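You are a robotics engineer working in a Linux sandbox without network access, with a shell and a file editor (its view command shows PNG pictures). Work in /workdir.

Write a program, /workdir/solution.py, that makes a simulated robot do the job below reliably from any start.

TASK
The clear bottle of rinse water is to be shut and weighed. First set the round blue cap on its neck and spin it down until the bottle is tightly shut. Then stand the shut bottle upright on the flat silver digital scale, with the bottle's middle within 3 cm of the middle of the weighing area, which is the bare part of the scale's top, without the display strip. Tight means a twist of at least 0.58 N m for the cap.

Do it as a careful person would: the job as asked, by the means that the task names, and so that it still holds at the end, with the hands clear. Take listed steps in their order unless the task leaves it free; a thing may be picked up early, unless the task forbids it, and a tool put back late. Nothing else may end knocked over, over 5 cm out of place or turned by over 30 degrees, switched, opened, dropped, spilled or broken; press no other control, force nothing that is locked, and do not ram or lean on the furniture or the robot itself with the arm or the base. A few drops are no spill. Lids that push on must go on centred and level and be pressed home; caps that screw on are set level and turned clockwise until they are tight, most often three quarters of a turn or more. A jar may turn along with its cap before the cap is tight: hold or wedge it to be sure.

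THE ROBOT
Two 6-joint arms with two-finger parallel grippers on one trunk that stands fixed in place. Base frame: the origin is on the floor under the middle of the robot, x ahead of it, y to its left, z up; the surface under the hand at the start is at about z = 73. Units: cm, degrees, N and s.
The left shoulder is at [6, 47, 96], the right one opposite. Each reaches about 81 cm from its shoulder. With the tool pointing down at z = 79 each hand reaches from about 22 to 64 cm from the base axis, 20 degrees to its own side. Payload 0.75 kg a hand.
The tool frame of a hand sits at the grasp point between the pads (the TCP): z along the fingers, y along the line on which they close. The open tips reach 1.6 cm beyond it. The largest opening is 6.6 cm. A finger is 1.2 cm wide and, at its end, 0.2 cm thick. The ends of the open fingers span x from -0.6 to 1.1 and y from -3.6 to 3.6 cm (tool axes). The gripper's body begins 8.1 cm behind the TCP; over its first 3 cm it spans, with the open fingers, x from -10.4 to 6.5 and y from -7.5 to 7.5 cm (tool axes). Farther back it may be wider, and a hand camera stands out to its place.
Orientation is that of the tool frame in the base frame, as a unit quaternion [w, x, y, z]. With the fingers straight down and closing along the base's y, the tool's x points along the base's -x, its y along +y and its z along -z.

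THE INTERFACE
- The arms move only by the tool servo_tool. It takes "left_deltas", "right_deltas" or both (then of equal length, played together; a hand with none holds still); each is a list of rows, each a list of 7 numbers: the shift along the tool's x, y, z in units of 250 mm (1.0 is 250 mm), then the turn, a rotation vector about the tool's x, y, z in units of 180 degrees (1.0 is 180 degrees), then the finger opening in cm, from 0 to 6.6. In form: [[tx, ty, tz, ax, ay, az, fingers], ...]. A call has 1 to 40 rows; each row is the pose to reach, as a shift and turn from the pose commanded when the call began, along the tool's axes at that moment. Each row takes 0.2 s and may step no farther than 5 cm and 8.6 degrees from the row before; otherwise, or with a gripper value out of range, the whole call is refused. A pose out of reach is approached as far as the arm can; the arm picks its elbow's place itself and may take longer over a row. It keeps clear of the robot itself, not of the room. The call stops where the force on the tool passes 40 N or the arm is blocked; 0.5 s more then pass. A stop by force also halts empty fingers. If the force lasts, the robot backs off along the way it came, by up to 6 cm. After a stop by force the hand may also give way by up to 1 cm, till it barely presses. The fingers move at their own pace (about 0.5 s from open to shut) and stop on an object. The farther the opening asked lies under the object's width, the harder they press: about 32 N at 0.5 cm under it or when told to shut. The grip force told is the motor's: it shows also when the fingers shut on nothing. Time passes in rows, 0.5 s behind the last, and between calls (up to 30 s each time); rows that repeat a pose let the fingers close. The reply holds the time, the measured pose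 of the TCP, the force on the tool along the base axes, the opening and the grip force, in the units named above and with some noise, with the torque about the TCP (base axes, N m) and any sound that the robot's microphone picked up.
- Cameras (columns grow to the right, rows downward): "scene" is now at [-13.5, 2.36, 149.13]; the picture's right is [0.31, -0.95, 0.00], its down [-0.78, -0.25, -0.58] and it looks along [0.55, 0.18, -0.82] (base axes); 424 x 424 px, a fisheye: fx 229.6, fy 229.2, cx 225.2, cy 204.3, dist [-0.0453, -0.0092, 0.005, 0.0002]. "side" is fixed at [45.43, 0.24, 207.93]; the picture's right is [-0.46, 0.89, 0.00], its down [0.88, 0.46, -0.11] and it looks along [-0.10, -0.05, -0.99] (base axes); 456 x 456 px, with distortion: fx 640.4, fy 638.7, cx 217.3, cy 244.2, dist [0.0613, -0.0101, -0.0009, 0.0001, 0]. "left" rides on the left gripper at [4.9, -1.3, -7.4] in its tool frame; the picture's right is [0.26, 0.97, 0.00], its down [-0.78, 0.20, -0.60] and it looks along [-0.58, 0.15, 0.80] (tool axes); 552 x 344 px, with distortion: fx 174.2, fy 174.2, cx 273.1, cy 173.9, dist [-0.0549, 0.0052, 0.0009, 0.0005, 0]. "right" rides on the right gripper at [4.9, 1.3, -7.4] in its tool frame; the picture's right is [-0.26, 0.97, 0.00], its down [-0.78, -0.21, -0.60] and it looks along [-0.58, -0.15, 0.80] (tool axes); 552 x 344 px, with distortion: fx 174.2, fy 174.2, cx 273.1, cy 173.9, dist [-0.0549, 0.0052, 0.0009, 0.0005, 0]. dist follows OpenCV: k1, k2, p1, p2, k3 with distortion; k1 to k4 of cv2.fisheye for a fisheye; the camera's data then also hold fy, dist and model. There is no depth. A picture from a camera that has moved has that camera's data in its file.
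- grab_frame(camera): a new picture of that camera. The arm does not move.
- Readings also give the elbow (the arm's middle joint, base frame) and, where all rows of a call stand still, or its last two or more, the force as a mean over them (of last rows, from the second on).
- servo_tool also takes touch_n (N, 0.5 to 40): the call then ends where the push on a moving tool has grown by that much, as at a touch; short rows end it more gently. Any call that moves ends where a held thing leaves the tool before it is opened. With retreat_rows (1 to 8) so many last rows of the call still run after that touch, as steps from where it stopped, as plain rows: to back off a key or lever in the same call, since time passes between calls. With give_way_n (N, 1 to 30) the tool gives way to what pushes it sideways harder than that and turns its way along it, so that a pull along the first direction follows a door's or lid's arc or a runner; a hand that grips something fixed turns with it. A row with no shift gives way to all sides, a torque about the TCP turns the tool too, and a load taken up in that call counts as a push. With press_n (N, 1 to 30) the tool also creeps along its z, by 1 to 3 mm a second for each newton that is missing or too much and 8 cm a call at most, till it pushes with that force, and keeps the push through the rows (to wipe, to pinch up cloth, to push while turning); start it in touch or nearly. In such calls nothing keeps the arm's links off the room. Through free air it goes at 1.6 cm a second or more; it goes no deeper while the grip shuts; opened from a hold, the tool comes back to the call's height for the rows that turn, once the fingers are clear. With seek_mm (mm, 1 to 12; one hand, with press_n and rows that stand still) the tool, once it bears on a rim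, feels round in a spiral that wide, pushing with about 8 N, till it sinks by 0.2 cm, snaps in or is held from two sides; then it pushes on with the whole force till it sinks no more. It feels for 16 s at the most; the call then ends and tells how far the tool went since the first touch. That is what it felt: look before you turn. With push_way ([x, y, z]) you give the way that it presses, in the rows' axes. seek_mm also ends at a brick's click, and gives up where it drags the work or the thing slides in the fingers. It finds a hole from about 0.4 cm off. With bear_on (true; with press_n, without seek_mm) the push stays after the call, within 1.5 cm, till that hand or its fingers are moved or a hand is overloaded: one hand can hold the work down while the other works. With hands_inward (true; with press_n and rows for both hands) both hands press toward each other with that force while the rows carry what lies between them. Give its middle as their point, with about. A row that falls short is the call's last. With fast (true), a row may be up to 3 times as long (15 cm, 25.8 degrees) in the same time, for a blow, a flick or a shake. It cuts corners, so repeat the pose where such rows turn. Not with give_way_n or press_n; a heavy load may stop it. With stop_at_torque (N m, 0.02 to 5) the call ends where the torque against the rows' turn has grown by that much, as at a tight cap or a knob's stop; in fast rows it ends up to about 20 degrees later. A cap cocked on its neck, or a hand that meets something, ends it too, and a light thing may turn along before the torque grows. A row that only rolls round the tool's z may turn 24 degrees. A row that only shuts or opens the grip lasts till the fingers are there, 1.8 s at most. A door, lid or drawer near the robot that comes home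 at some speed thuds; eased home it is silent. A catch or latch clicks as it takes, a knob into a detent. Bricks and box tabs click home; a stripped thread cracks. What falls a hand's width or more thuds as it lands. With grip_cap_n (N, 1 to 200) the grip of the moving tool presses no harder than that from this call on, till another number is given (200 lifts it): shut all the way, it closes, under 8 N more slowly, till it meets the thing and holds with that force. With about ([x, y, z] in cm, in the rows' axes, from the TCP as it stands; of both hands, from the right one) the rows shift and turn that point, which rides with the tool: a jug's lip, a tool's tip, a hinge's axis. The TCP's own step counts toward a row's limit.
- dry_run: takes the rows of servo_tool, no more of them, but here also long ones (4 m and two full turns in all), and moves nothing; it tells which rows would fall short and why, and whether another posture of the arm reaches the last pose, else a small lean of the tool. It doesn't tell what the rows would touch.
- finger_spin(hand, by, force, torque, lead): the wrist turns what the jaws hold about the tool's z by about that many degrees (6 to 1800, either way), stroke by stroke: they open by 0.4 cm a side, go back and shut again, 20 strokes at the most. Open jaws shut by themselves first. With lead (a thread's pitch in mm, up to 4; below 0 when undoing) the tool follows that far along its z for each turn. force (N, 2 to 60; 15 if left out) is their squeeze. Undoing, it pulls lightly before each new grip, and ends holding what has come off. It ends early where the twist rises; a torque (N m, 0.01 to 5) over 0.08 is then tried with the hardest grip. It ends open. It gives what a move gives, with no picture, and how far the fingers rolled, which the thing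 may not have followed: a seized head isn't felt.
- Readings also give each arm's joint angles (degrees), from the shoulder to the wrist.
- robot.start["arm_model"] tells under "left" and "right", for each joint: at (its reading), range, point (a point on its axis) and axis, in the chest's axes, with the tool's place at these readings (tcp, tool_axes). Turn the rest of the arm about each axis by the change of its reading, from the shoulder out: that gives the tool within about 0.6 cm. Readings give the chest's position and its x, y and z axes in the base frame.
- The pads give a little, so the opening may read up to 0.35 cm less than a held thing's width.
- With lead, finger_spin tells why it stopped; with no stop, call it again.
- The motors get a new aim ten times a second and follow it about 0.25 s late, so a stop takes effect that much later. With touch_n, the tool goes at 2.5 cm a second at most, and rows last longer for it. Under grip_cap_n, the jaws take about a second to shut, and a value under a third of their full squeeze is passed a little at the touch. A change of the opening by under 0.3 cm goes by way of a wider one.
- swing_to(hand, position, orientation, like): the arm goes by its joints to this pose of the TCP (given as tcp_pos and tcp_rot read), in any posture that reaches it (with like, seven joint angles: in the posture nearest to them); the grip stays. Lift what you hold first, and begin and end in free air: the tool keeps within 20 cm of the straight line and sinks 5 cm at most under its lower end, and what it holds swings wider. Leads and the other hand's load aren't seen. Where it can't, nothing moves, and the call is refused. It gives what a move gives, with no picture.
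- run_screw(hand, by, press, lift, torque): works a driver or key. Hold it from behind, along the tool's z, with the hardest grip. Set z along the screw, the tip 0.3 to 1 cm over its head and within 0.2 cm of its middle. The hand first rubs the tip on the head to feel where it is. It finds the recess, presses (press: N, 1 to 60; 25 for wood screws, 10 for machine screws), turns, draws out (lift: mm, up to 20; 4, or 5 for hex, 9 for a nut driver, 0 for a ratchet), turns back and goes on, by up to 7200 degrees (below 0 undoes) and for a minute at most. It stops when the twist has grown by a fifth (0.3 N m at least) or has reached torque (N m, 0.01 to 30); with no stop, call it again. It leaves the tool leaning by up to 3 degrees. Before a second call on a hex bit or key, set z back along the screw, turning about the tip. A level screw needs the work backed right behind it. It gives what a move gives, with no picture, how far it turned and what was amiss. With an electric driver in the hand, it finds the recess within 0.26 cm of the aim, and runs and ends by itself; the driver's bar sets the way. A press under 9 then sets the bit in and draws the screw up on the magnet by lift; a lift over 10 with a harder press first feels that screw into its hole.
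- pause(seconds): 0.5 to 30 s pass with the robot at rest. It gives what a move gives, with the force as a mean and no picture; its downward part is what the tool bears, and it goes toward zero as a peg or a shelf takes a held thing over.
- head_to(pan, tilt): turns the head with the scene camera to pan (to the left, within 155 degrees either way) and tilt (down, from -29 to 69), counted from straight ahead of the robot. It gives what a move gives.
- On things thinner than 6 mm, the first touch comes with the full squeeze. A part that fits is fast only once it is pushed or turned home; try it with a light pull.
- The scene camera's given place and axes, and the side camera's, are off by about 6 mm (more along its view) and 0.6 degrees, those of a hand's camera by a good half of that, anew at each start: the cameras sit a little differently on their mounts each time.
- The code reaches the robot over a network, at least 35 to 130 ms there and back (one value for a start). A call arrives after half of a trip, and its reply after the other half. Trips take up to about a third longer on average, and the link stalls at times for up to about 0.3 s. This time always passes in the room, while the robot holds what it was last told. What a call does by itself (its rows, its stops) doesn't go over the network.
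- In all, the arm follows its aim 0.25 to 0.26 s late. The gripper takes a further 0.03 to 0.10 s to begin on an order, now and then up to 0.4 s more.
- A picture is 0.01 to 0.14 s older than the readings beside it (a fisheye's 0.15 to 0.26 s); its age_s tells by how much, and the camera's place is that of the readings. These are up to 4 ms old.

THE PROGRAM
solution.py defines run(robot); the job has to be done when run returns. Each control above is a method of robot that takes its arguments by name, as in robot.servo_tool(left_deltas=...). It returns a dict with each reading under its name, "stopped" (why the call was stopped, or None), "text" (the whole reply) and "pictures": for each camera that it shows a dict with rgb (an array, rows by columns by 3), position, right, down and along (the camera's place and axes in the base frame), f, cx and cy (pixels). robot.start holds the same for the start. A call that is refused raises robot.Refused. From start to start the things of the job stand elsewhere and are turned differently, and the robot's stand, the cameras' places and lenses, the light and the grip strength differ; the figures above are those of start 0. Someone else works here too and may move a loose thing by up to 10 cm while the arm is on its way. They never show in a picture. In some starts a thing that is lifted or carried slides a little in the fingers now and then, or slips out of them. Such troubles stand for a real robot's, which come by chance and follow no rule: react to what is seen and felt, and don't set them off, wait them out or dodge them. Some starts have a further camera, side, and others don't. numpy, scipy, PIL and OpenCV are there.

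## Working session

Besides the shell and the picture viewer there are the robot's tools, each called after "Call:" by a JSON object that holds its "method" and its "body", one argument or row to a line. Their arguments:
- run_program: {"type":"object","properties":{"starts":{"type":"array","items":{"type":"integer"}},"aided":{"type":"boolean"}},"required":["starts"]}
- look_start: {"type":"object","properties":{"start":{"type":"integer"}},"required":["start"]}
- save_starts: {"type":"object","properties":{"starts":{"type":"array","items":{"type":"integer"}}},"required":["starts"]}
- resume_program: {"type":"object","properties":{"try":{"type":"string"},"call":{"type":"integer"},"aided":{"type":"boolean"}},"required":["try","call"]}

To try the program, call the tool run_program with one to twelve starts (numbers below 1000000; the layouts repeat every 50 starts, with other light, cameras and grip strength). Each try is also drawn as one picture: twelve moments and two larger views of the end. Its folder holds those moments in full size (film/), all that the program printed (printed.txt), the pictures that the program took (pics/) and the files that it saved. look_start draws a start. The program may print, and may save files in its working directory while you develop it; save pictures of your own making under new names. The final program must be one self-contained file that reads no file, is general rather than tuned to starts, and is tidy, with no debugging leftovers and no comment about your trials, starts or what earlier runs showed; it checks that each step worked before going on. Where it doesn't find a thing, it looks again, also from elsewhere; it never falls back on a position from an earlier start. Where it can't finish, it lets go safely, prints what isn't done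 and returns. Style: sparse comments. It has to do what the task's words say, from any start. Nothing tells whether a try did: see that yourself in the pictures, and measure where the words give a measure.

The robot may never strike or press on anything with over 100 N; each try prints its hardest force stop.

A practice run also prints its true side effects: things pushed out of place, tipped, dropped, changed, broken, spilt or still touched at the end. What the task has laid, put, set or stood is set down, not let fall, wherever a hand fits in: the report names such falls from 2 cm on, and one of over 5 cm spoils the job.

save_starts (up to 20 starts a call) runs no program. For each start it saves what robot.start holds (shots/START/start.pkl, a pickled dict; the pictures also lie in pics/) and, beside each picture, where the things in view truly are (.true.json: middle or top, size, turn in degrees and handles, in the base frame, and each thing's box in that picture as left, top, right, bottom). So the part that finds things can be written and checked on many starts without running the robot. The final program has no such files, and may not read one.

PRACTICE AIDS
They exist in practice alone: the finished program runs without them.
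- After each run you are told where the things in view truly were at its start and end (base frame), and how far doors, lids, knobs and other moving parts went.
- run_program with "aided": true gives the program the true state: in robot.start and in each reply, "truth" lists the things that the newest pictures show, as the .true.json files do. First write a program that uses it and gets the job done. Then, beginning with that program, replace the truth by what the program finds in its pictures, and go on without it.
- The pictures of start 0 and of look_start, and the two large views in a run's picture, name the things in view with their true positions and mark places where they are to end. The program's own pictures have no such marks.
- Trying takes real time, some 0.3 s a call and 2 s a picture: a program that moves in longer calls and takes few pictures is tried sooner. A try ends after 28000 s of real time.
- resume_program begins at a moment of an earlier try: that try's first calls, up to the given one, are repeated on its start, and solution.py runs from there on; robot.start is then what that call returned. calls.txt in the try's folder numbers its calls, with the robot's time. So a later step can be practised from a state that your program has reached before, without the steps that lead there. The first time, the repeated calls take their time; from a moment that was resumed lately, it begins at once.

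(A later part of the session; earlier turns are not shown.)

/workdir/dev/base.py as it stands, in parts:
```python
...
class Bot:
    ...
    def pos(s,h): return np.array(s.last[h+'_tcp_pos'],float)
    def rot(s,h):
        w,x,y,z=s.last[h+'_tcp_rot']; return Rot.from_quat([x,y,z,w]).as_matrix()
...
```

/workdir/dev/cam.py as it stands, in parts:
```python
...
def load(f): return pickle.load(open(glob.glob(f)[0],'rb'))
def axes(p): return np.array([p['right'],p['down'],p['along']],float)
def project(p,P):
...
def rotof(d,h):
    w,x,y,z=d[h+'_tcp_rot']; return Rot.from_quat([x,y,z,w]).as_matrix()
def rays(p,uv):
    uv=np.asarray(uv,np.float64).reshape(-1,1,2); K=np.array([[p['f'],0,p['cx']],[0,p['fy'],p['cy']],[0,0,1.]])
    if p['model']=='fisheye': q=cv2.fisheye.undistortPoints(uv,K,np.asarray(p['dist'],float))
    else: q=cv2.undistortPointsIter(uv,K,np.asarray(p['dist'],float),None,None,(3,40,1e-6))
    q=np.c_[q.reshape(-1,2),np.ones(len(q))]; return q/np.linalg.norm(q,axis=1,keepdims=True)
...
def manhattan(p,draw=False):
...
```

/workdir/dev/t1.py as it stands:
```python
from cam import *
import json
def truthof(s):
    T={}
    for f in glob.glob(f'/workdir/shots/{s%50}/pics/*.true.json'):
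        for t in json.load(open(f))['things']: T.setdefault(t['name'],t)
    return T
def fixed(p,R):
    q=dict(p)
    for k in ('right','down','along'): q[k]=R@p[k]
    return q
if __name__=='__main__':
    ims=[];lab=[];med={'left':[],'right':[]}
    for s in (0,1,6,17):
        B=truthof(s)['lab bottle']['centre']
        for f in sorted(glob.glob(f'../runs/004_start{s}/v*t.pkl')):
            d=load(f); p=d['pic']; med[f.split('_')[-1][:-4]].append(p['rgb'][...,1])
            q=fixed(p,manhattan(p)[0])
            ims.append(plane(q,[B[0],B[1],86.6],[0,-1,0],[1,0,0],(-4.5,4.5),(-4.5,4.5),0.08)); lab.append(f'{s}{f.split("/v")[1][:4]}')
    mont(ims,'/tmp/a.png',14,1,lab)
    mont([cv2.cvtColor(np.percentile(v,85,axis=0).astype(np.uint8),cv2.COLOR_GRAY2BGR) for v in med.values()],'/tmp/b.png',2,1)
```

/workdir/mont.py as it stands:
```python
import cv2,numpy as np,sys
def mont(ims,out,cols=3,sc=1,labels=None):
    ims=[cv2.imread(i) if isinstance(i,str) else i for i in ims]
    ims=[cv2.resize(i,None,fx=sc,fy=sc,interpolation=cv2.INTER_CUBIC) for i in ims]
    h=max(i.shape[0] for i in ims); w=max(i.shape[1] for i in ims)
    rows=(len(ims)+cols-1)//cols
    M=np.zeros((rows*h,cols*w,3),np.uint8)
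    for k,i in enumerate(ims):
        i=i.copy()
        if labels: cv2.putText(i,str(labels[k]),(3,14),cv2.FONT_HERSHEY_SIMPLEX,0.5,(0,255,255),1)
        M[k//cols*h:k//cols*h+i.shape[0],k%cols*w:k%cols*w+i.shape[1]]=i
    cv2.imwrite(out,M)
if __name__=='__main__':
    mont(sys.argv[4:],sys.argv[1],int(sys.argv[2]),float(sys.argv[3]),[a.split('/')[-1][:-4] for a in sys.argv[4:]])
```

View /tmp/a.png

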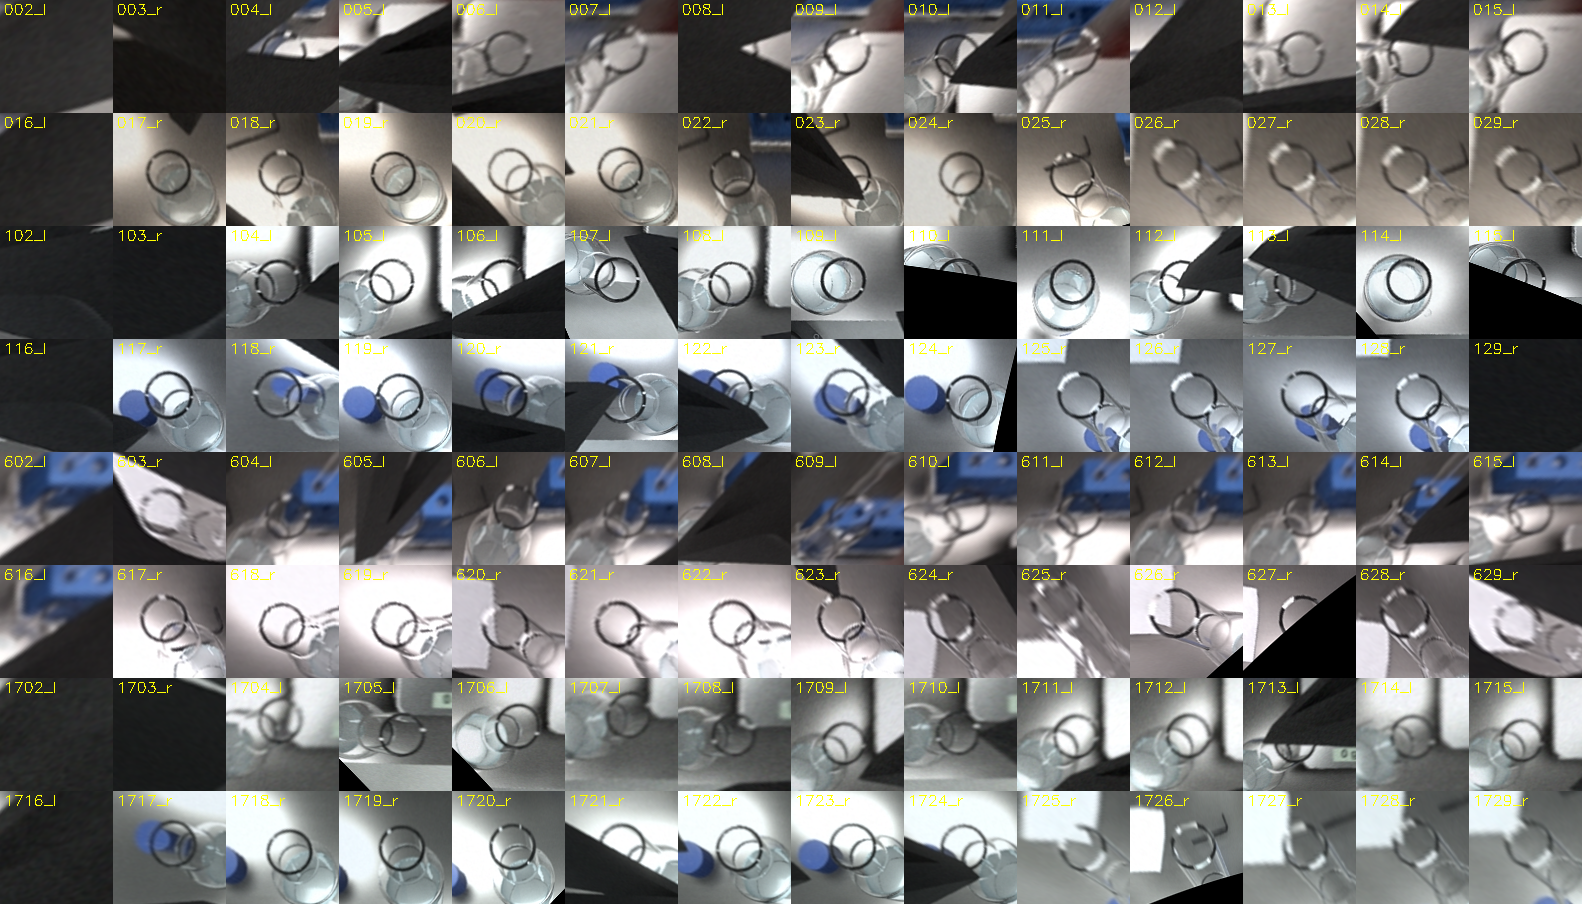

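View /tmp/b.png

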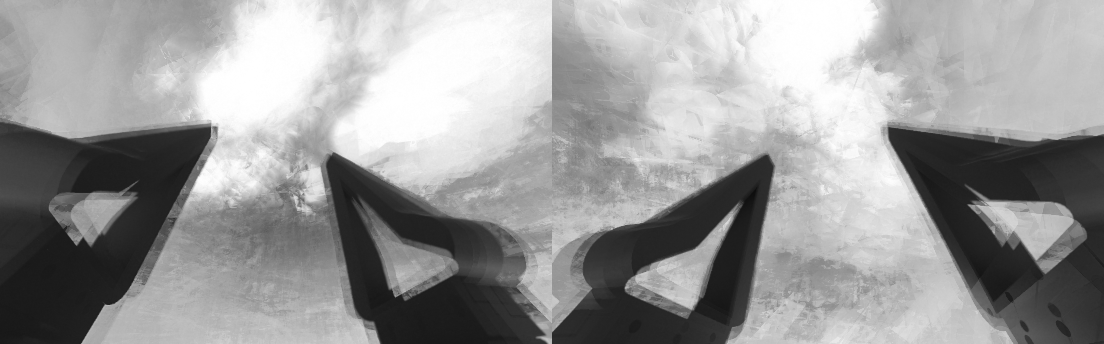

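```bash
cd /workdir/dev; python3 -c "
from cam import *
ims=[]
for f in ('../runs/003_start0/v01*',):
    im=load(f)['pic']['rgb'][...,::-1]; im=(255*(im/255.)**0.55).astype(np.uint8)
    im=cv2.resize(im,None,fx=3,fy=3,interpolation=cv2.INTER_CUBIC)
    for x in range(0,552,50):
        for y in range(100,344,50): cv2.circle(im,(x*3+1,y*3+1),2,(0,0,255),-1); cv2.putText(im,f'{x},{y}',(x*3+4,y*3+12),0,0.35,(0,0,255))
    d=load(f); R=rotof(d,'left')
    for P in [(x,y,z) for x,z in ((-.6,1.6),(1.1,1.6),(0,0),(0,1.6)) for y in (-3.3,3.3)]:
        u=project(d['pic'],np.array(d['left_tcp_pos'])+R@P); cv2.circle(im,tuple((u*3+1).astype(int)),3,(0,200,0),-1)
    print(R.T@(d['pic']['position']-d['left_tcp_pos']),axes(d['pic'])@R)
cv2.imwrite('/tmp/a.png',im[290:])
for s in range(4):
  d=load(f'../shots/{s}/start.pkl')
  for h in ('left','right'):
    R=rotof(d,h); p=d['pictures'][h]; print((R.T@(p['position']-d[h+'_tcp_pos'])).round(2),(axes(p)@R).round(3).ravel(),p['cx'],p['cy'])
"
```

```text
[ 4.80893202 -1.32708872 -7.39928431] [[ 2.54599732e-01  9.67085158e-01 -6.66685983e-04]
 [-7.75712528e-01  2.03817117e-01 -5.97332124e-01]
 [-5.77431749e-01  1.52555925e-01  8.02029828e-01]]
[ 4.81 -1.36 -7.41] [ 0.256  0.967 -0.001 -0.776  0.205 -0.597 -0.577  0.153  0.802] 273.1 173.9
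[ 4.81  1.28 -7.4 ] [-0.257  0.966 -0.001 -0.775 -0.207 -0.597 -0.577 -0.153  0.803] 273.1 173.9
[ 4.79 -1.21 -7.39] [ 0.256  0.967 -0.001 -0.776  0.205 -0.597 -0.577  0.154  0.802] 273.1 173.9
[ 4.82  1.33 -7.36] [-0.256  0.967 -0.001 -0.776 -0.206 -0.597 -0.577 -0.152  0.802] 273.1 173.9
[ 4.79 -1.32 -7.42] [ 0.258  0.966 -0.002 -0.777  0.206 -0.595 -0.575  0.155  0.804] 273.1 173.9
[ 4.81  1.32 -7.4 ] [-0.254  0.967 -0.001 -0.778 -0.205 -0.594 -0.575 -0.15   0.804] 273.1 173.9
[ 4.92 -1.37 -7.44] [ 0.256  0.967 -0.    -0.776  0.205 -0.597 -0.577  0.153  0.803] 273.1 173.9
[ 4.88  1.23 -7.35] [-0.256  0.967 -0.    -0.774 -0.205 -0.599 -0.579 -0.153  0.801] 273.1 173.9
```

View /tmp/a.png

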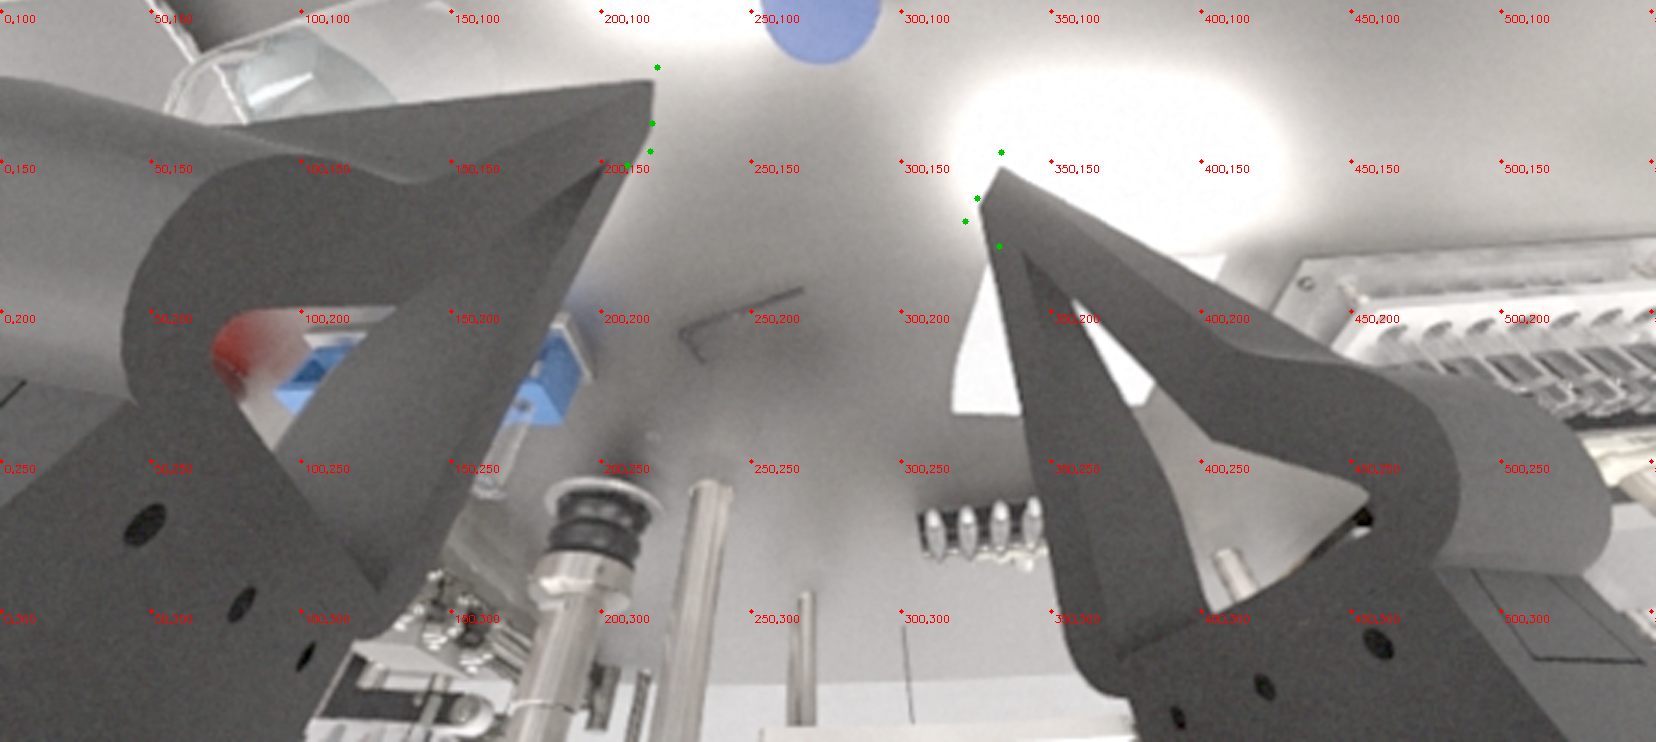

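```bash
cd /workdir/dev; cat > t2.py <<'E'
from cam import *
from scipy.ndimage import map_coordinates,gaussian_filter
from scipy.optimize import least_squares
np.set_printoptions(suppress=True,linewidth=160)
NOM=[((212,145),(150,262),0,-1,(150,180)),((205,124),(90,137),1,-1,(150,180)),((329,175),(351,290),0,1,(400,260)),((342,158),(415,198),1,1,(400,260))]
def edge(g,a,b,ins,rng=16):
    a,b=np.array(a,float),np.array(b,float); t=(b-a)/np.linalg.norm(b-a); n=np.array([-t[1],t[0]])
    if n@(np.array(ins)-a)>0: n=-n
    s=np.linspace(0,1,50); o=np.arange(-rng,rng+.01,.25)
    P=a+s[:,None,None]*(b-a)+o[None,:,None]*n
    I=lambda d: map_coordinates(g,[(P+d*n)[...,1],(P+d*n)[...,0]],order=1,mode='nearest')
    G=np.clip((I(1)-I(-1))/(I(3)+I(-3)+10),0,.4)*(I(-3)<75)
    i,j=np.meshgrid(np.arange(len(o)),np.arange(len(o)),indexing='ij')
    S=sum(G[k][np.round(i+(j-i)*s[k]).astype(int)] for k in range(50))/50
    i,j=np.unravel_index(S.argmax(),S.shape); c=o[i]+(o[j]-o[i])*s
    D=np.maximum(I(.5)-I(-.5),0)**2
    for _ in range(3):
        W=D*(np.abs(o-c[:,None])<2); m=(W*o).sum(1)/(W.sum(1)+1e-9); w=np.minimum(W.max(1)**.5,20)/(1+((m-c)/.4)**2)
        c=np.polyval(np.polyfit(s,m,1,w=w),s)
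    return np.array([a+c[0]*n,b+c[-1]*n]),S.max()
obs=[]
for s in range(40):
    d=load(f'../shots/{s}/start.pkl')
    for h in ('left','right'):
        p=d['pictures'][h]; g=p['rgb'].astype(float).mean(2); R=rotof(d,h); E=[];sc=[]
        for a,b,k,sg,ins in NOM:
            if h=='right': a,b,ins=[(548-u,v) for u,v in (a,b,ins)]; sg=-sg
            e,q=edge(g,a,b,ins); E.append((rays(p,e)@axes(p)@R,k,sg)); sc.append(q)
        obs.append((R.T@(p['position']-d[h+'_tcp_pos']),E,min(sc),s,h))
def lines(m): return [np.array([[m[0],3.3,1.0],[m[1],3.3+m[6],-3.5]]),np.array([[m[2],m[3],1.0],[m[4],m[5],-2.0]])]
def res1(m,x,o):
    L=lines(m); c=o[0]+x[:3]; Q=Rot.from_rotvec(x[3:],degrees=True).as_matrix(); r=[]
    for ry,k,sg in o[1]:
        l=L[k]*[1,sg,1]-c; n=np.cross(*l); r+=list(ry@Q.T@n/np.linalg.norm(n)*174/.3)
    return np.r_[r,x[:3]/.2,x[3:]/.25]
def res(v): return np.concatenate([res1(v[:7],v[7+6*i:13+6*i],o) for i,o in enumerate(obs)])
sp=np.zeros((14*len(obs),7+6*len(obs))); sp[:,:7]=1
for i in range(len(obs)): sp[14*i:14*i+14,7+6*i:13+6*i]=1
f=least_squares(res,np.r_[-.3,-1,.8,3.8,1.3,5.2,0,np.zeros(6*len(obs))],jac_sparsity=sp,loss='soft_l1')
print(lines(f.x)); X=f.x[7:].reshape(-1,6); r=res(f.x).reshape(-1,14)[:,:8]*.3
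print('mean',X[::2].mean(0).round(2),X[1::2].mean(0).round(2),'sd',X.std(0).round(2)); print('px',r.mean(0).round(2),r.std(0).round(2),np.abs(r).max(1).round(1)); print(np.round([o[2] for o in obs],2))
print(X[:12].round(2))
E
python3 t2.py
```

```text
[array([[-0.1164921 ,  3.3       ,  1.        ],
       [-1.75681529,  3.74650166, -3.5       ]]), array([[ 1.02146257,  3.79838406,  1.        ],
       [ 1.67871624,  4.91318489, -2.        ]])]
mean [ 0.01  0.08  0.01 -0.09  0.02  0.03] [ 0.03 -0.03 -0.04 -0.05  0.   -0.06] sd [0.27 0.21 0.37 0.16 0.18 0.28]
px [ 0.04 -0.05  0.02  0.04  0.02 -0.03  0.02  0.01] [0.13 0.16 0.2  0.36 0.07 0.09 0.11 0.09] [0.1 0.2 0.1 0.1 0.2 0.2 0.1 0.1 0.5 0.1 0.2 0.1 0.1 0.2 1.  0.2 0.1 0.  0.1 0.1 0.1 0.2 0.2 0.3 0.1 0.2 0.2 0.1 0.1 0.1 0.2 0.2 0.1 0.2 0.2 0.2 1.  0.2 0.1
 0.1 0.1 0.2 0.3 0.5 0.1 0.1 0.1 0.1 0.1 0.2 0.2 0.1 0.1 0.3 0.2 0.3 0.2 0.2 0.3 0.2 0.3 0.3 0.2 0.2 0.1 0.1 0.1 0.1 0.1 0.1 0.2 0.1 0.1 0.2 0.7 3.1 0.1 0.1
 0.1 0.1]
[0.19 0.25 0.28 0.26 0.19 0.22 0.21 0.34 0.17 0.23 0.13 0.28 0.11 0.26 0.26 0.24 0.29 0.28 0.23 0.29 0.16 0.31 0.25 0.2  0.24 0.3  0.2  0.25 0.2  0.31 0.33
 0.31 0.23 0.21 0.22 0.1  0.18 0.17 0.29 0.32 0.3  0.28 0.16 0.13 0.27 0.33 0.21 0.37 0.27 0.23 0.26 0.32 0.22 0.2  0.17 0.3  0.14 0.26 0.27 0.26 0.27 0.23
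 0.2  0.3  0.23 0.31 0.25 0.28 0.28 0.13 0.23 0.29 0.25 0.27 0.24 0.16 0.26 0.32 0.23 0.27]
[[ 0.01  0.02  0.07 -0.09  0.19 -0.02]
 [ 0.11 -0.09  0.1  -0.11  0.22 -0.11]
 [ 0.02  0.27  0.    0.03  0.01 -0.08]
 [-0.15 -0.24  0.55  0.12  0.05 -0.02]
 [-0.09  0.14 -0.06 -0.04 -0.26  0.05]
 [ 0.22 -0.04 -0.19 -0.03 -0.21  0.11]
 [-0.27  0.41  0.09 -0.06 -0.18  0.07]
 [-0.1  -0.1   0.12  0.03  0.01 -0.28]
 [ 0.19 -0.16  0.33 -0.27  0.12  0.14]
 [-0.21  0.08  0.24  0.15 -0.01 -0.3 ]
 [ 0.49 -0.09 -1.01  0.03 -0.14 -0.31]
 [-0.05  0.02 -0.2  -0.11 -0.18  0.1 ]]
```

```bash
mkdir -p /workdir/src; cd /workdir; cat > src/a_view.py <<'E'
"""Screws the blue cap onto the rinse bottle, then stands the bottle on the scale."""
import cv2
import numpy as np
from scipy.ndimage import gaussian_filter, map_coordinates
from scipy.optimize import least_squares
from scipy.spatial.transform import Rotation

BENCH = 73.0
CAP_RADIUS, CAP_HEIGHT = 2.33, 2.6
BOTTLE_RADIUS, BOTTLE_HEIGHT, RIM_RADIUS = 3.5, 13.6, 1.7
SCALE_HALF, SCALE_HEIGHT, PAN_OFFSET = np.array([11.0, 8.5]), 1.8, 1.8
OPEN = 6.6
UP = np.array([0.0, 0.0, 1.0])


def unit(v):
    v = np.asarray(v, float)
    return v / (np.linalg.norm(v, axis=-1, keepdims=True) + 1e-12)


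def turn(rotvec):
    return Rotation.from_rotvec(rotvec, degrees=True).as_matrix()


def rotvec(matrix):
    return Rotation.from_matrix(matrix).as_rotvec(degrees=True)


def at_height(point, z):
    return np.array([point[0], point[1], z], float)


def gap(a, b):
    return float(np.hypot(a[0] - b[0], a[1] - b[1]))


def circle(count):
    angle = np.arange(count) * 2 * np.pi / count
    return np.column_stack([np.cos(angle), np.sin(angle), np.zeros(count)])


def sample(image, uv, order=1):
    return map_coordinates(image, [uv[..., 1], uv[..., 0]], order=order, mode="nearest")


class View:
    """A picture with its lens and the best known pose of its camera."""

    def __init__(self, picture):
        self.rgb = np.asarray(picture["rgb"], np.float32)
        self.grey = self.rgb.mean(2)
        self.pos = np.array(picture["position"], float)
        axes = np.column_stack([picture[k] for k in ("right", "down", "along")])
        self.rot = Rotation.from_matrix(axes).as_matrix()
        self.focal = np.array([picture["f"], picture.get("fy", picture["f"])], float)
        self.centre = np.array([picture["cx"], picture["cy"]], float)
        self.fisheye = picture.get("model") == "fisheye"
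        self.dist = np.array(picture.get("dist", np.zeros(5)), float)
        self.free = np.zeros(self.grey.shape, np.uint8)
        self.free[2:-2, 2:-2] = 1

    def pixels(self, q):
        k = self.dist
        if self.fisheye:
            r = np.hypot(q[..., 0], q[..., 1]) + 1e-9
            t = np.arctan2(r, q[..., 2])
            s = t * np.polyval([*k[3::-1], 1], t * t) / r
            x, y = q[..., 0] * s, q[..., 1] * s
        else:
            z = np.maximum(q[..., 2], np.hypot(q[..., 0], q[..., 1]) / 4 + 1e-9)
            a, b = q[..., 0] / z, q[..., 1] / z
            r2 = a * a + b * b
            s = 1 + r2 * (k[0] + r2 * (k[1] + r2 * k[4]))
            x = a * s + 2 * k[2] * a * b + k[3] * (r2 + 2 * a * a)
            y = b * s + k[2] * (r2 + 2 * b * b) + 2 * k[3] * a * b
        return np.stack([x, y], -1) * self.focal + self.centre

    def local(self, points):
        return (np.asarray(points, float) - self.pos) @ self.rot

    def project(self, points):
        return self.pixels(self.local(points))

    def rays(self, uv):
        q = ((np.asarray(uv, float) - self.centre) / self.focal).reshape(-1, 1, 2)
        undo = cv2.fisheye.undistortPoints if self.fisheye else cv2.undistortPoints
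        q = undo(q, np.eye(3), self.dist).reshape(-1, 2)
        return unit(np.column_stack([q, np.ones(len(q))]))

    def on_level(self, uv, z):
        way = self.rays(uv) @ self.rot.T
        return self.pos + way * (z - self.pos[2]) / np.minimum(way[:, 2:], -1e-3)

    def shows(self, uv):
        return sample(self.free, uv, 0) > 0


E
cat > src/b_find.py <<'E'
def cap_blue(view):
    """How strongly each pixel has the cap's blue, whatever the light's cast."""
    lit = view.rgb[(view.grey > 50) & (view.grey < 220)]
    cast = np.median(lit / lit.mean(1, keepdims=True), axis=0)
    r, g, b = np.moveaxis(view.rgb / cast, 2, 0)
    return b - (r + g) / 2, b


def cap_outline(view, centre, tilt=np.eye(3), count=72):
    """Points of the cap's silhouette, as offsets from its middle, with outward pixel normals."""
    ring = circle(count) * CAP_RADIUS
    points = np.vstack([ring + UP * CAP_HEIGHT / 2, ring - UP * CAP_HEIGHT / 2])
    uv = view.project(centre + points @ tilt.T)
    hull = cv2.convexHull(uv.astype(np.float32), returnPoints=False)[:, 0]
    along = unit(np.roll(uv[hull], -1, 0) - np.roll(uv[hull], 1, 0))
    normal = along[:, ::-1] * [1, -1]
    normal *= np.sign(np.sum(normal * (uv[hull] - uv.mean(0))))
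    return points[hull], normal


def fit_cap(view, centre, blue=None):
    """Fits the cap's silhouette; gives its middle and the share of the outline that agrees."""
    blue = cap_blue(view)[0] if blue is None else blue
    centre, share = np.array(centre, float), 0.0
    for part in (0.45, 0.3, 0.15, 0.06):
        points, normal = cap_outline(view, centre)
        uv = view.project(centre + points)
        size = np.linalg.norm(uv - uv.mean(0), axis=1).mean()
        steps = np.linspace(-1, 1, 41) * max(part * size, 2.5)
        line = uv[:, None] + steps[:, None] * normal[:, None]
        inner, outer = (sample(blue, line + side * normal[:, None]) for side in (-1.5, 1.5))
        drop = np.maximum(inner - outer - 0.5 * np.maximum(outer, 0), 0)
        near = np.abs(steps - steps[drop.argmax(1)][:, None]) < 2.5
        weight = np.maximum(inner - outer, 0) ** 2 * near + 1e-9
        edge = uv + normal * ((weight * steps).sum(1) / weight.sum(1))[:, None]
        good = drop.max(1) > 8
        if good.sum() < 20:
            return centre, 0.0

        def miss(c):
            return np.sum((view.project(c + points) - edge) * normal, 1)[good]

        centre = least_squares(miss, centre, loss="cauchy", f_scale=max(0.4, part * size / 6)).x
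        share = np.sum(np.abs(miss(centre)) < 0.7 + 0.02 * size) / len(points)
    return centre, share


def find_cap(view, near=None, within=np.inf):
    """The cap lying on the bench, or None."""
    blue, level = cap_blue(view)
    mask = (gaussian_filter(blue, 0.7) > np.maximum(14, 0.27 * level)).astype(np.uint8)
    _, _, stats, middles = cv2.connectedComponentsWithStats(mask)
    best, best_share = None, 0.6
    for area, uv in zip(stats[1:, cv2.CC_STAT_AREA], middles[1:]):
        guess = view.on_level(uv, BENCH + CAP_HEIGHT / 2)[0]
        if area < 30 or np.linalg.norm(guess[:2]) > 90 or (near is not None and gap(guess, near) > within):
            continue
        outline = view.project(guess + cap_outline(view, guess)[0])
        if not 0.45 < area / max(cv2.contourArea(outline.astype(np.float32)), 1) < 1.9:
            continue
        centre, share = fit_cap(view, guess, blue)
        ratio = np.linalg.norm(centre - view.pos) / np.linalg.norm(guess - view.pos)
        if share > best_share and 0.8 < ratio < 1.25:
            best, best_share = centre, share
    return best


def ring_scores(view, near, within, z, step=0.1):
    """How much each spot of a level square looks like the middle of the rim's dark ring."""
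    pad = int(RIM_RADIUS * 1.4 / step) + 1
    half = int(within / step)
    axis = np.arange(-half - pad, half + pad + 1) * step
    grid = np.stack(np.meshgrid(axis + near[0], axis + near[1], [z], indexing="ij"), -1)[:, :, 0]
    uv = view.project(grid)
    flat = np.log(sample(view.grey, uv) + 15).astype(np.float32)
    shown = view.shows(uv)

    def shifted(image, offset):
        i, j = np.round(offset[:2] / step).astype(int) + pad
        return image[i:i + 2 * half + 1, j:j + 2 * half + 1]

    score = 0
    for way in circle(40):
        inner, ring, outer = (shifted(flat, way * (RIM_RADIUS + d)) for d in (-0.32, 0, 0.32))
        depth = np.minimum(np.minimum(inner, outer) - ring, 0.5)
        score += np.sqrt(np.maximum(depth, 0) * 2) * shifted(shown, way * RIM_RADIUS) / 40
    return score, shifted(grid, np.zeros(2))


def fit_rim(view, centre):
    """Fits the rim's ring; gives its middle and the share of it that agrees."""
    ways = circle(72)
    share = 0.0
    for reach in (0.3, 0.2, 0.15):
        steps = np.linspace(-reach, reach, 25)
        inner, ring, outer = (
            sample(view.grey, view.project(centre + ways[:, None] * (RIM_RADIUS + steps + d)[:, None]))
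            for d in (-0.25, 0, 0.25))
        depth = np.maximum(np.minimum(inner, outer) - ring, 0)
        weight = depth ** 2 + 1e-9
        seen = view.project(centre + ways * (RIM_RADIUS + (weight * steps).sum(1) / weight.sum(1))[:, None])
        uv = view.project(centre + ways * RIM_RADIUS)
        normal = unit(np.roll(uv, -1, 0) - np.roll(uv, 1, 0))[:, ::-1] * [1, -1]
        good = (depth.max(1) > 5) & view.shows(seen)
        if good.sum() < 20:
            return centre, 0.0

        def miss(c):
            return np.sum((view.project(c + ways * RIM_RADIUS) - seen) * normal, 1)[good]

        centre = least_squares(miss, centre, loss="cauchy", f_scale=0.3).x
        share = np.sum(np.abs(miss(centre)) < 0.6) / len(ways)
    return centre, share


def find_rim(view, near, within, least=0.3):
    """The middle of the open bottle's rim, or None."""
    best, best_score = None, least
    drop = view.pos[2] - BENCH - BOTTLE_HEIGHT
    for z in view.pos[2] - drop * np.linspace(0.88, 1.12, 7):
        score, grid = ring_scores(view, near, within, z)
        if score.max() > best_score:
            best, best_score = grid.reshape(-1, 3)[score.argmax()], score.max()
    if best is None:
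        return None
    centre, share = fit_rim(view, best)
    view.dbg = (best_score, share)  # DEV
    return centre if share > 0.45 else None


E
cd dev; cat > lib.py <<'E'
from cam import load,glob,mont,plane,rotof,manhattan,pickle,sideview
from t1 import truthof,fixed
for _f in sorted(glob.glob('/workdir/src/*.py')): exec(open(_f).read())
np.set_printoptions(suppress=True,linewidth=170,precision=2)
E
cat > t3.py <<'E'
from lib import *
import time
out={}
for s in (0,1,5,6,17,18):
    T=truthof(s); B=at_height(T['lab bottle']['centre'],86.6); C=np.array(T['cap']['centre'])
    for f in sorted(glob.glob(f'../runs/004_start{s}/v*t.pkl')):
        d=load(f); v=View(fixed(d['pic'],manhattan(d['pic'])[0])); v.dbg=(0,0); t=time.time()
        c=find_cap(v); t1=time.time(); b=find_rim(v,B,3)
        out[f]=[None if x is None else v.local(x) for x in (c,b)]+[v.dbg]
        if s in(1,): print(f[-13:-4],None if c is None else (c-C,round(fit_cap(v,c)[1],2)),None if b is None else b-B,np.array(v.dbg),round(t1-t,2),round(time.time()-t1,2))
pickle.dump(out,open('/tmp/meas.pkl','wb'))
E
python3 t3.py | sed 's/array//g;s/np.float64//g'
```

```text
/v02_left (([ 0.42, -0.42, -0.99]), (1.0)) None [0 0] 0.04 0.07
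v03_right None None [0 0] 0.02 0.04
/v04_left (([ 0.25,  0.12, -0.85]), (1.0)) [ 0.05  0.24 -0.17] [0.77 0.86] 0.04 0.09
/v05_left (([ 0.39,  0.28, -0.68]), (1.0)) [ 0.13  0.24 -0.15] [0.98 1.  ] 0.04 0.12
/v06_left (([ 0.25,  0.28, -0.43]), (1.0)) [ 0.23  0.12 -0.34] [0.57 0.58] 0.05 0.17
/v07_left None [ 0.12  0.25 -0.16] [1.   0.96] 0.16 0.06
/v08_left None [-0.1   0.19 -0.13] [0.92 1.  ] 0.05 0.05
/v09_left None [ 0.16  0.32 -0.11] [1.   0.99] 0.02 0.05
/v10_left (([ 0.13, -0.02, -0.46]), (1.0)) None [0.41 0.35] 0.04 0.09
/v11_left (([ 0.31,  0.26, -0.88]), (1.0)) [ 0.09  0.08 -0.26] [1. 1.] 0.04 0.08
/v12_left (([ 0.28,  0.26, -0.72]), (1.0)) [ 0.11  0.18 -0.33] [0.75 0.74] 0.03 0.07
/v13_left (([ 0.22, -0.07, -1.02]), (1.0)) [ 0.02  0.14 -0.1 ] [0.51 0.49] 0.04 0.1
/v14_left (([ 0.3 ,  0.41, -0.6 ]), (0.68)) [ 0.16  0.25 -0.27] [1. 1.] 0.11 0.18
/v15_left (([ 0.04,  0.07, -0.18]), (0.68)) None [0.49 0.4 ] 0.07 0.22
/v16_left (([ 0.54, -0.4 , -0.89]), (1.0)) None [0 0] 0.04 0.06
v17_right (([ 0.03,  0.16, -0.01]), (0.76)) [-0.34 -0.21  0.58] [0.9 0.9] 0.04 0.07
v18_right None [-0.1  -0.45  0.74] [0.86 0.9 ] 0.02 0.04
v19_right (([-0.16, -0.07, -0.31]), (0.81)) [-0.4  -0.51  0.48] [0.89 0.9 ] 0.03 0.07
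v20_right None [-0.21 -0.12  0.63] [0.71 0.72] 0.04 0.04
v21_right (([ 0.19,  0.95, -1.01]), (0.64)) [-0.39 -0.41  0.53] [0.68 0.69] 0.04 0.08
v22_right None [-0.1  -0.03  0.77] [0.57 0.51] 0.02 0.04
v23_right (([ 0.16,  0.33, -0.08]), (0.74)) [-0.16 -0.38  0.71] [0.94 1.  ] 0.07 0.07
v24_right (([-0.15, -0.42, -0.26]), (0.99)) [-0.35 -0.73  0.27] [0.94 0.94] 0.06 0.07
v25_right None [-0.23 -0.8   0.17] [0.76 0.74] 0.05 0.05
v26_right None [-0.23 -0.78  0.14] [0.75 0.74] 0.06 0.04
v27_right None [-0.18 -0.69  0.29] [0.91 0.99] 0.02 0.04
v28_right None [-0.35 -0.67  0.17] [0.79 0.75] 0.04 0.04
v29_right None None [0 0] 0.02 0.03
```

```bash
cd /workdir/dev; cat > t4.py <<'E'
from lib import *
import sys
E1=np.array([[-.12,0,1.0],[-1.75,.45,-3.5]]); E2=np.array([[1.02,.5,1.],[1.68,1.61,-2.]])
def chain(m,q):
    R=np.eye(3); t=np.zeros(3); out=[]
    for a,p,q0,qq in zip(m['axis'],m['point'],m['at'],q):
        if np.linalg.norm(a)<.5: continue
        a=R@unit(a); p=R@p+t; out.append((a,p+[0,0,96]))
        Q=turn(a*(qq-q0)); R=Q@R; t=Q@(t-p)+p
    return out
def corr(ch,dq):
    R=np.eye(3); t=np.zeros(3)
    for Q,(a,p) in zip(turn(np.array([a for a,p in ch])*dq[:,None]),ch):
        t=R@(p-Q@p)+t; R=R@Q
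    return R,t
def segs(v,h):
    m=np.zeros_like(v.free)
    for poly in ([(226,115),(226,142),(118,344),(0,344),(0,110),(70,126)],[(333,141),(316,165),(345,344),(552,344),(552,240),(450,203)]):
        P=np.array(poly); 
        if h=='right': P[:,0]=548-P[:,0]
        cv2.fillPoly(m,[P],1)
    g=cv2.resize(v.grey.astype(np.uint8),None,fx=2,fy=2,interpolation=cv2.INTER_CUBIC)
    L=(cv2.createLineSegmentDetector(cv2.LSD_REFINE_STD,0.6).detect(g)[0].reshape(-1,2,2)-.5)/2
    ln=np.linalg.norm(L[:,0]-L[:,1],axis=1); k=(ln>10)&(sample(m,L.mean(1),0)==0); L=L[k]
    a,b=v.rays(L[:,0]),v.rays(L[:,1]); return unit(np.cross(a,b)),unit(a+b),np.hypot(1.2/ln[k]**1.25,0.004)
meas=pickle.load(open('/tmp/meas.pkl','rb'))
data={}
for s in (0,1,5,6,17,18):
    T=truthof(s); B=at_height(T['lab bottle']['centre'],86.6); C=np.array(T['cap']['centre']); M=load(f'../runs/004_start{s}/start.pkl')['arm_model']
    for h in ('left','right'):
        O=[]
        for f in sorted(glob.glob(f'../runs/004_start{s}/v*{h}.pkl')):
            d=load(f); v=View(d['pic']); Rm=manhattan(d['pic'])[0]; n,m,sg=segs(v,h)
            def lr(x):
                Q=turn(x)@v.rot; e=(n@Q.T)/np.sqrt(np.maximum(1-(m@Q.T)**2,.02)); return e[np.arange(len(e)),np.abs(e).argmin(1)]/sg
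            ft=least_squares(lr,rotvec(Rm),loss='arctan',f_scale=1.2); W=np.linalg.cholesky(np.linalg.inv(np.linalg.inv(ft.jac.T@ft.jac+np.eye(3)*.01)+np.eye(3)*.01)).T
            O.append(dict(v=v,ch=chain(M[h],d[h+'_joint angles']),Rt=rotof(d,h),Rm=turn(ft.x)@v.rot,W=W,L=[(x,P,i) for i,(x,P) in enumerate(zip(meas[f][:2],(C,B))) if x is not None],tcp=np.array(d[h+'_tcp_pos'])))
        data[s,h]=O
def pose(o,x,g):
    tau=np.array([np.cross(o['ch'][5][1]-p,-UP)@a for a,p in o['ch']])/50
    R,t=corr(o['ch'],x[:6]+tau*np.r_[0,g[2:5],g[4],0]); v=o['v']
    return R@(v.pos+o['Rt']@x[6:9])+t,R@v.rot@turn(x[9:12])
def res(O,x,g,raw=False):
    a=[];b=[];c=[]
    for o in O:
        p,R=pose(o,x,g); e=rotvec(R@o['Rm'].T); a.append(e if raw else o['W']@e)
        for m,P,i in o['L']:
            q=(P-p)@R; D=np.linalg.norm(q); b.append((unit(q)-unit(m))*D/(1 if raw else .1)); c.append((D/np.linalg.norm(m)/(1+g[i]/100)-1)*100)
    if raw: return np.array(a),np.array(b),np.array(c)
    return np.r_[np.ravel(a),np.ravel(b),c,x[:6]/3,x[6:9]/.3,x[9:]/.25]
g=np.zeros(5); X={k:np.zeros(12) for k in data}
for it in range(5):
    H=np.eye(5)*.01; gr=g*.01; st={}
    for k,O in data.items():
        z=np.r_[X[k],g]; F=lambda z:res(O,z[:12],z[12:]); r=F(z); J=np.array([(F(z+e*1e-4)-r)/1e-4 for e in np.eye(17)]).T
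        w=1/(1+(r/(2 if it>1 else 30))**2); A=J.T@(J*w[:,None]); b=J.T@(w*r); Ai=np.linalg.inv(A[:12,:12])
        H+=A[12:,12:]-A[12:,:12]@Ai@A[:12,12:]; gr+=b[12:]-A[12:,:12]@Ai@b[:12]; st[k]=(Ai,A[:12,12:],b[:12])
    dg=-np.linalg.solve(H,gr); g=g+dg
    for k,(Ai,Bm,b) in st.items(): X[k]-=Ai@(b+Bm@dg)
print('g',g,np.sqrt(np.diag(np.linalg.inv(H))))
for k,O in data.items():
    a,b,c=res(O,X[k],g,1); print(k,X[k],'rot',np.median(abs(a),0)*1.5,'lat',np.percentile(np.linalg.norm(b,axis=1),[50,90]),'rng%',np.percentile(abs(c),[50,90]))
print(np.sqrt(np.diag(st[k][0])))
E
python3 t4.py
```

```text
g [-2.28 -0.17  0.26 -0.15  0.03] [0.12 0.15 0.08 0.31 0.26]
(0, 'left') [ 0.05 -0.54  0.41 -0.07 -0.09  1.44 -0.07 -0.07  0.15  0.1   0.16  0.1 ] rot [0.09 0.17 0.09] lat [0.06 0.1 ] rng% [0.9 3.3]
(0, 'right') [-1.1   0.01  0.05  2.65  0.43  4.36  0.03 -0.23 -0.09  0.28  0.32  0.26] rot [0.21 0.22 0.15] lat [0.06 0.1 ] rng% [0.64 1.6 ]
(1, 'left') [-0.1  -0.97  0.67  1.73 -1.1   2.77 -0.07  0.37  0.11 -0.02 -0.16 -0.16] rot [0.12 0.1  0.08] lat [0.06 0.13] rng% [0.39 1.04]
(1, 'right') [ 0.77 -0.09 -0.21 -1.8  -0.18 -2.91 -0.25 -0.04  0.64 -0.11 -0.16 -0.14] rot [0.02 0.11 0.06] lat [0.03 0.05] rng% [0.2  0.59]
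(5, 'left') [-0.58 -1.12  1.3   1.76 -1.47  3.61  0.49 -0.1  -0.96 -0.36  0.05  0.02] rot [0.24 0.13 0.11] lat [0.04 0.1 ] rng% [0.72 2.61]
(5, 'right') [-1.35 -1.56  1.26  4.95 -1.13 -2.8   0.02 -0.11  0.08 -0.44  0.39  0.2 ] rot [0.04 0.22 0.05] lat [0.06 0.12] rng% [0.5  1.71]
(6, 'left') [-0.11  0.04 -0.48 -1.05  2.22 -1.04  0.11  0.19 -0.09  0.08 -0.04 -0.03] rot [0.18 0.16 0.14] lat [0.07 0.17] rng% [1.14 7.39]
(6, 'right') [ 1.13  1.08 -1.12 -4.65  1.6  -2.94  0.06  0.06 -0.17 -0.16 -0.06 -0.08] rot [0.11 0.16 0.1 ] lat [0.09 0.32] rng% [0.75 1.98]
(17, 'left') [-2.83 -1.71  1.67  7.86 -1.57  1.17  0.07 -0.04 -0.1  -0.25  0.06  0.04] rot [0.05 0.21 0.14] lat [0.08 0.15] rng% [0.86 2.97]
(17, 'right') [ 0.45 -0.3   0.06 -0.82 -0.76  2.75 -0.26 -0.17  0.39 -0.04  0.25  0.21] rot [0.09 0.12 0.13] lat [0.04 0.11] rng% [0.48 0.85]
(18, 'left') [-0.11 -0.58  0.04  0.12  0.59  5.24 -0.86  0.18  0.89  0.26  0.04 -0.01] rot [0.11 0.44 0.11] lat [0.06 0.11] rng% [0.43 2.9 ]
(18, 'right') [ 0.31  0.14 -0.54 -0.61  0.03  7.73 -0.34  0.16  0.5  -0.11  0.11  0.09] rot [0.08 0.19 0.13] lat [0.03 0.06] rng% [0.7  1.76]
[0.06 0.17 0.18 0.05 0.04 0.26 0.06 0.06 0.07 0.08 0.16 0.21]
```

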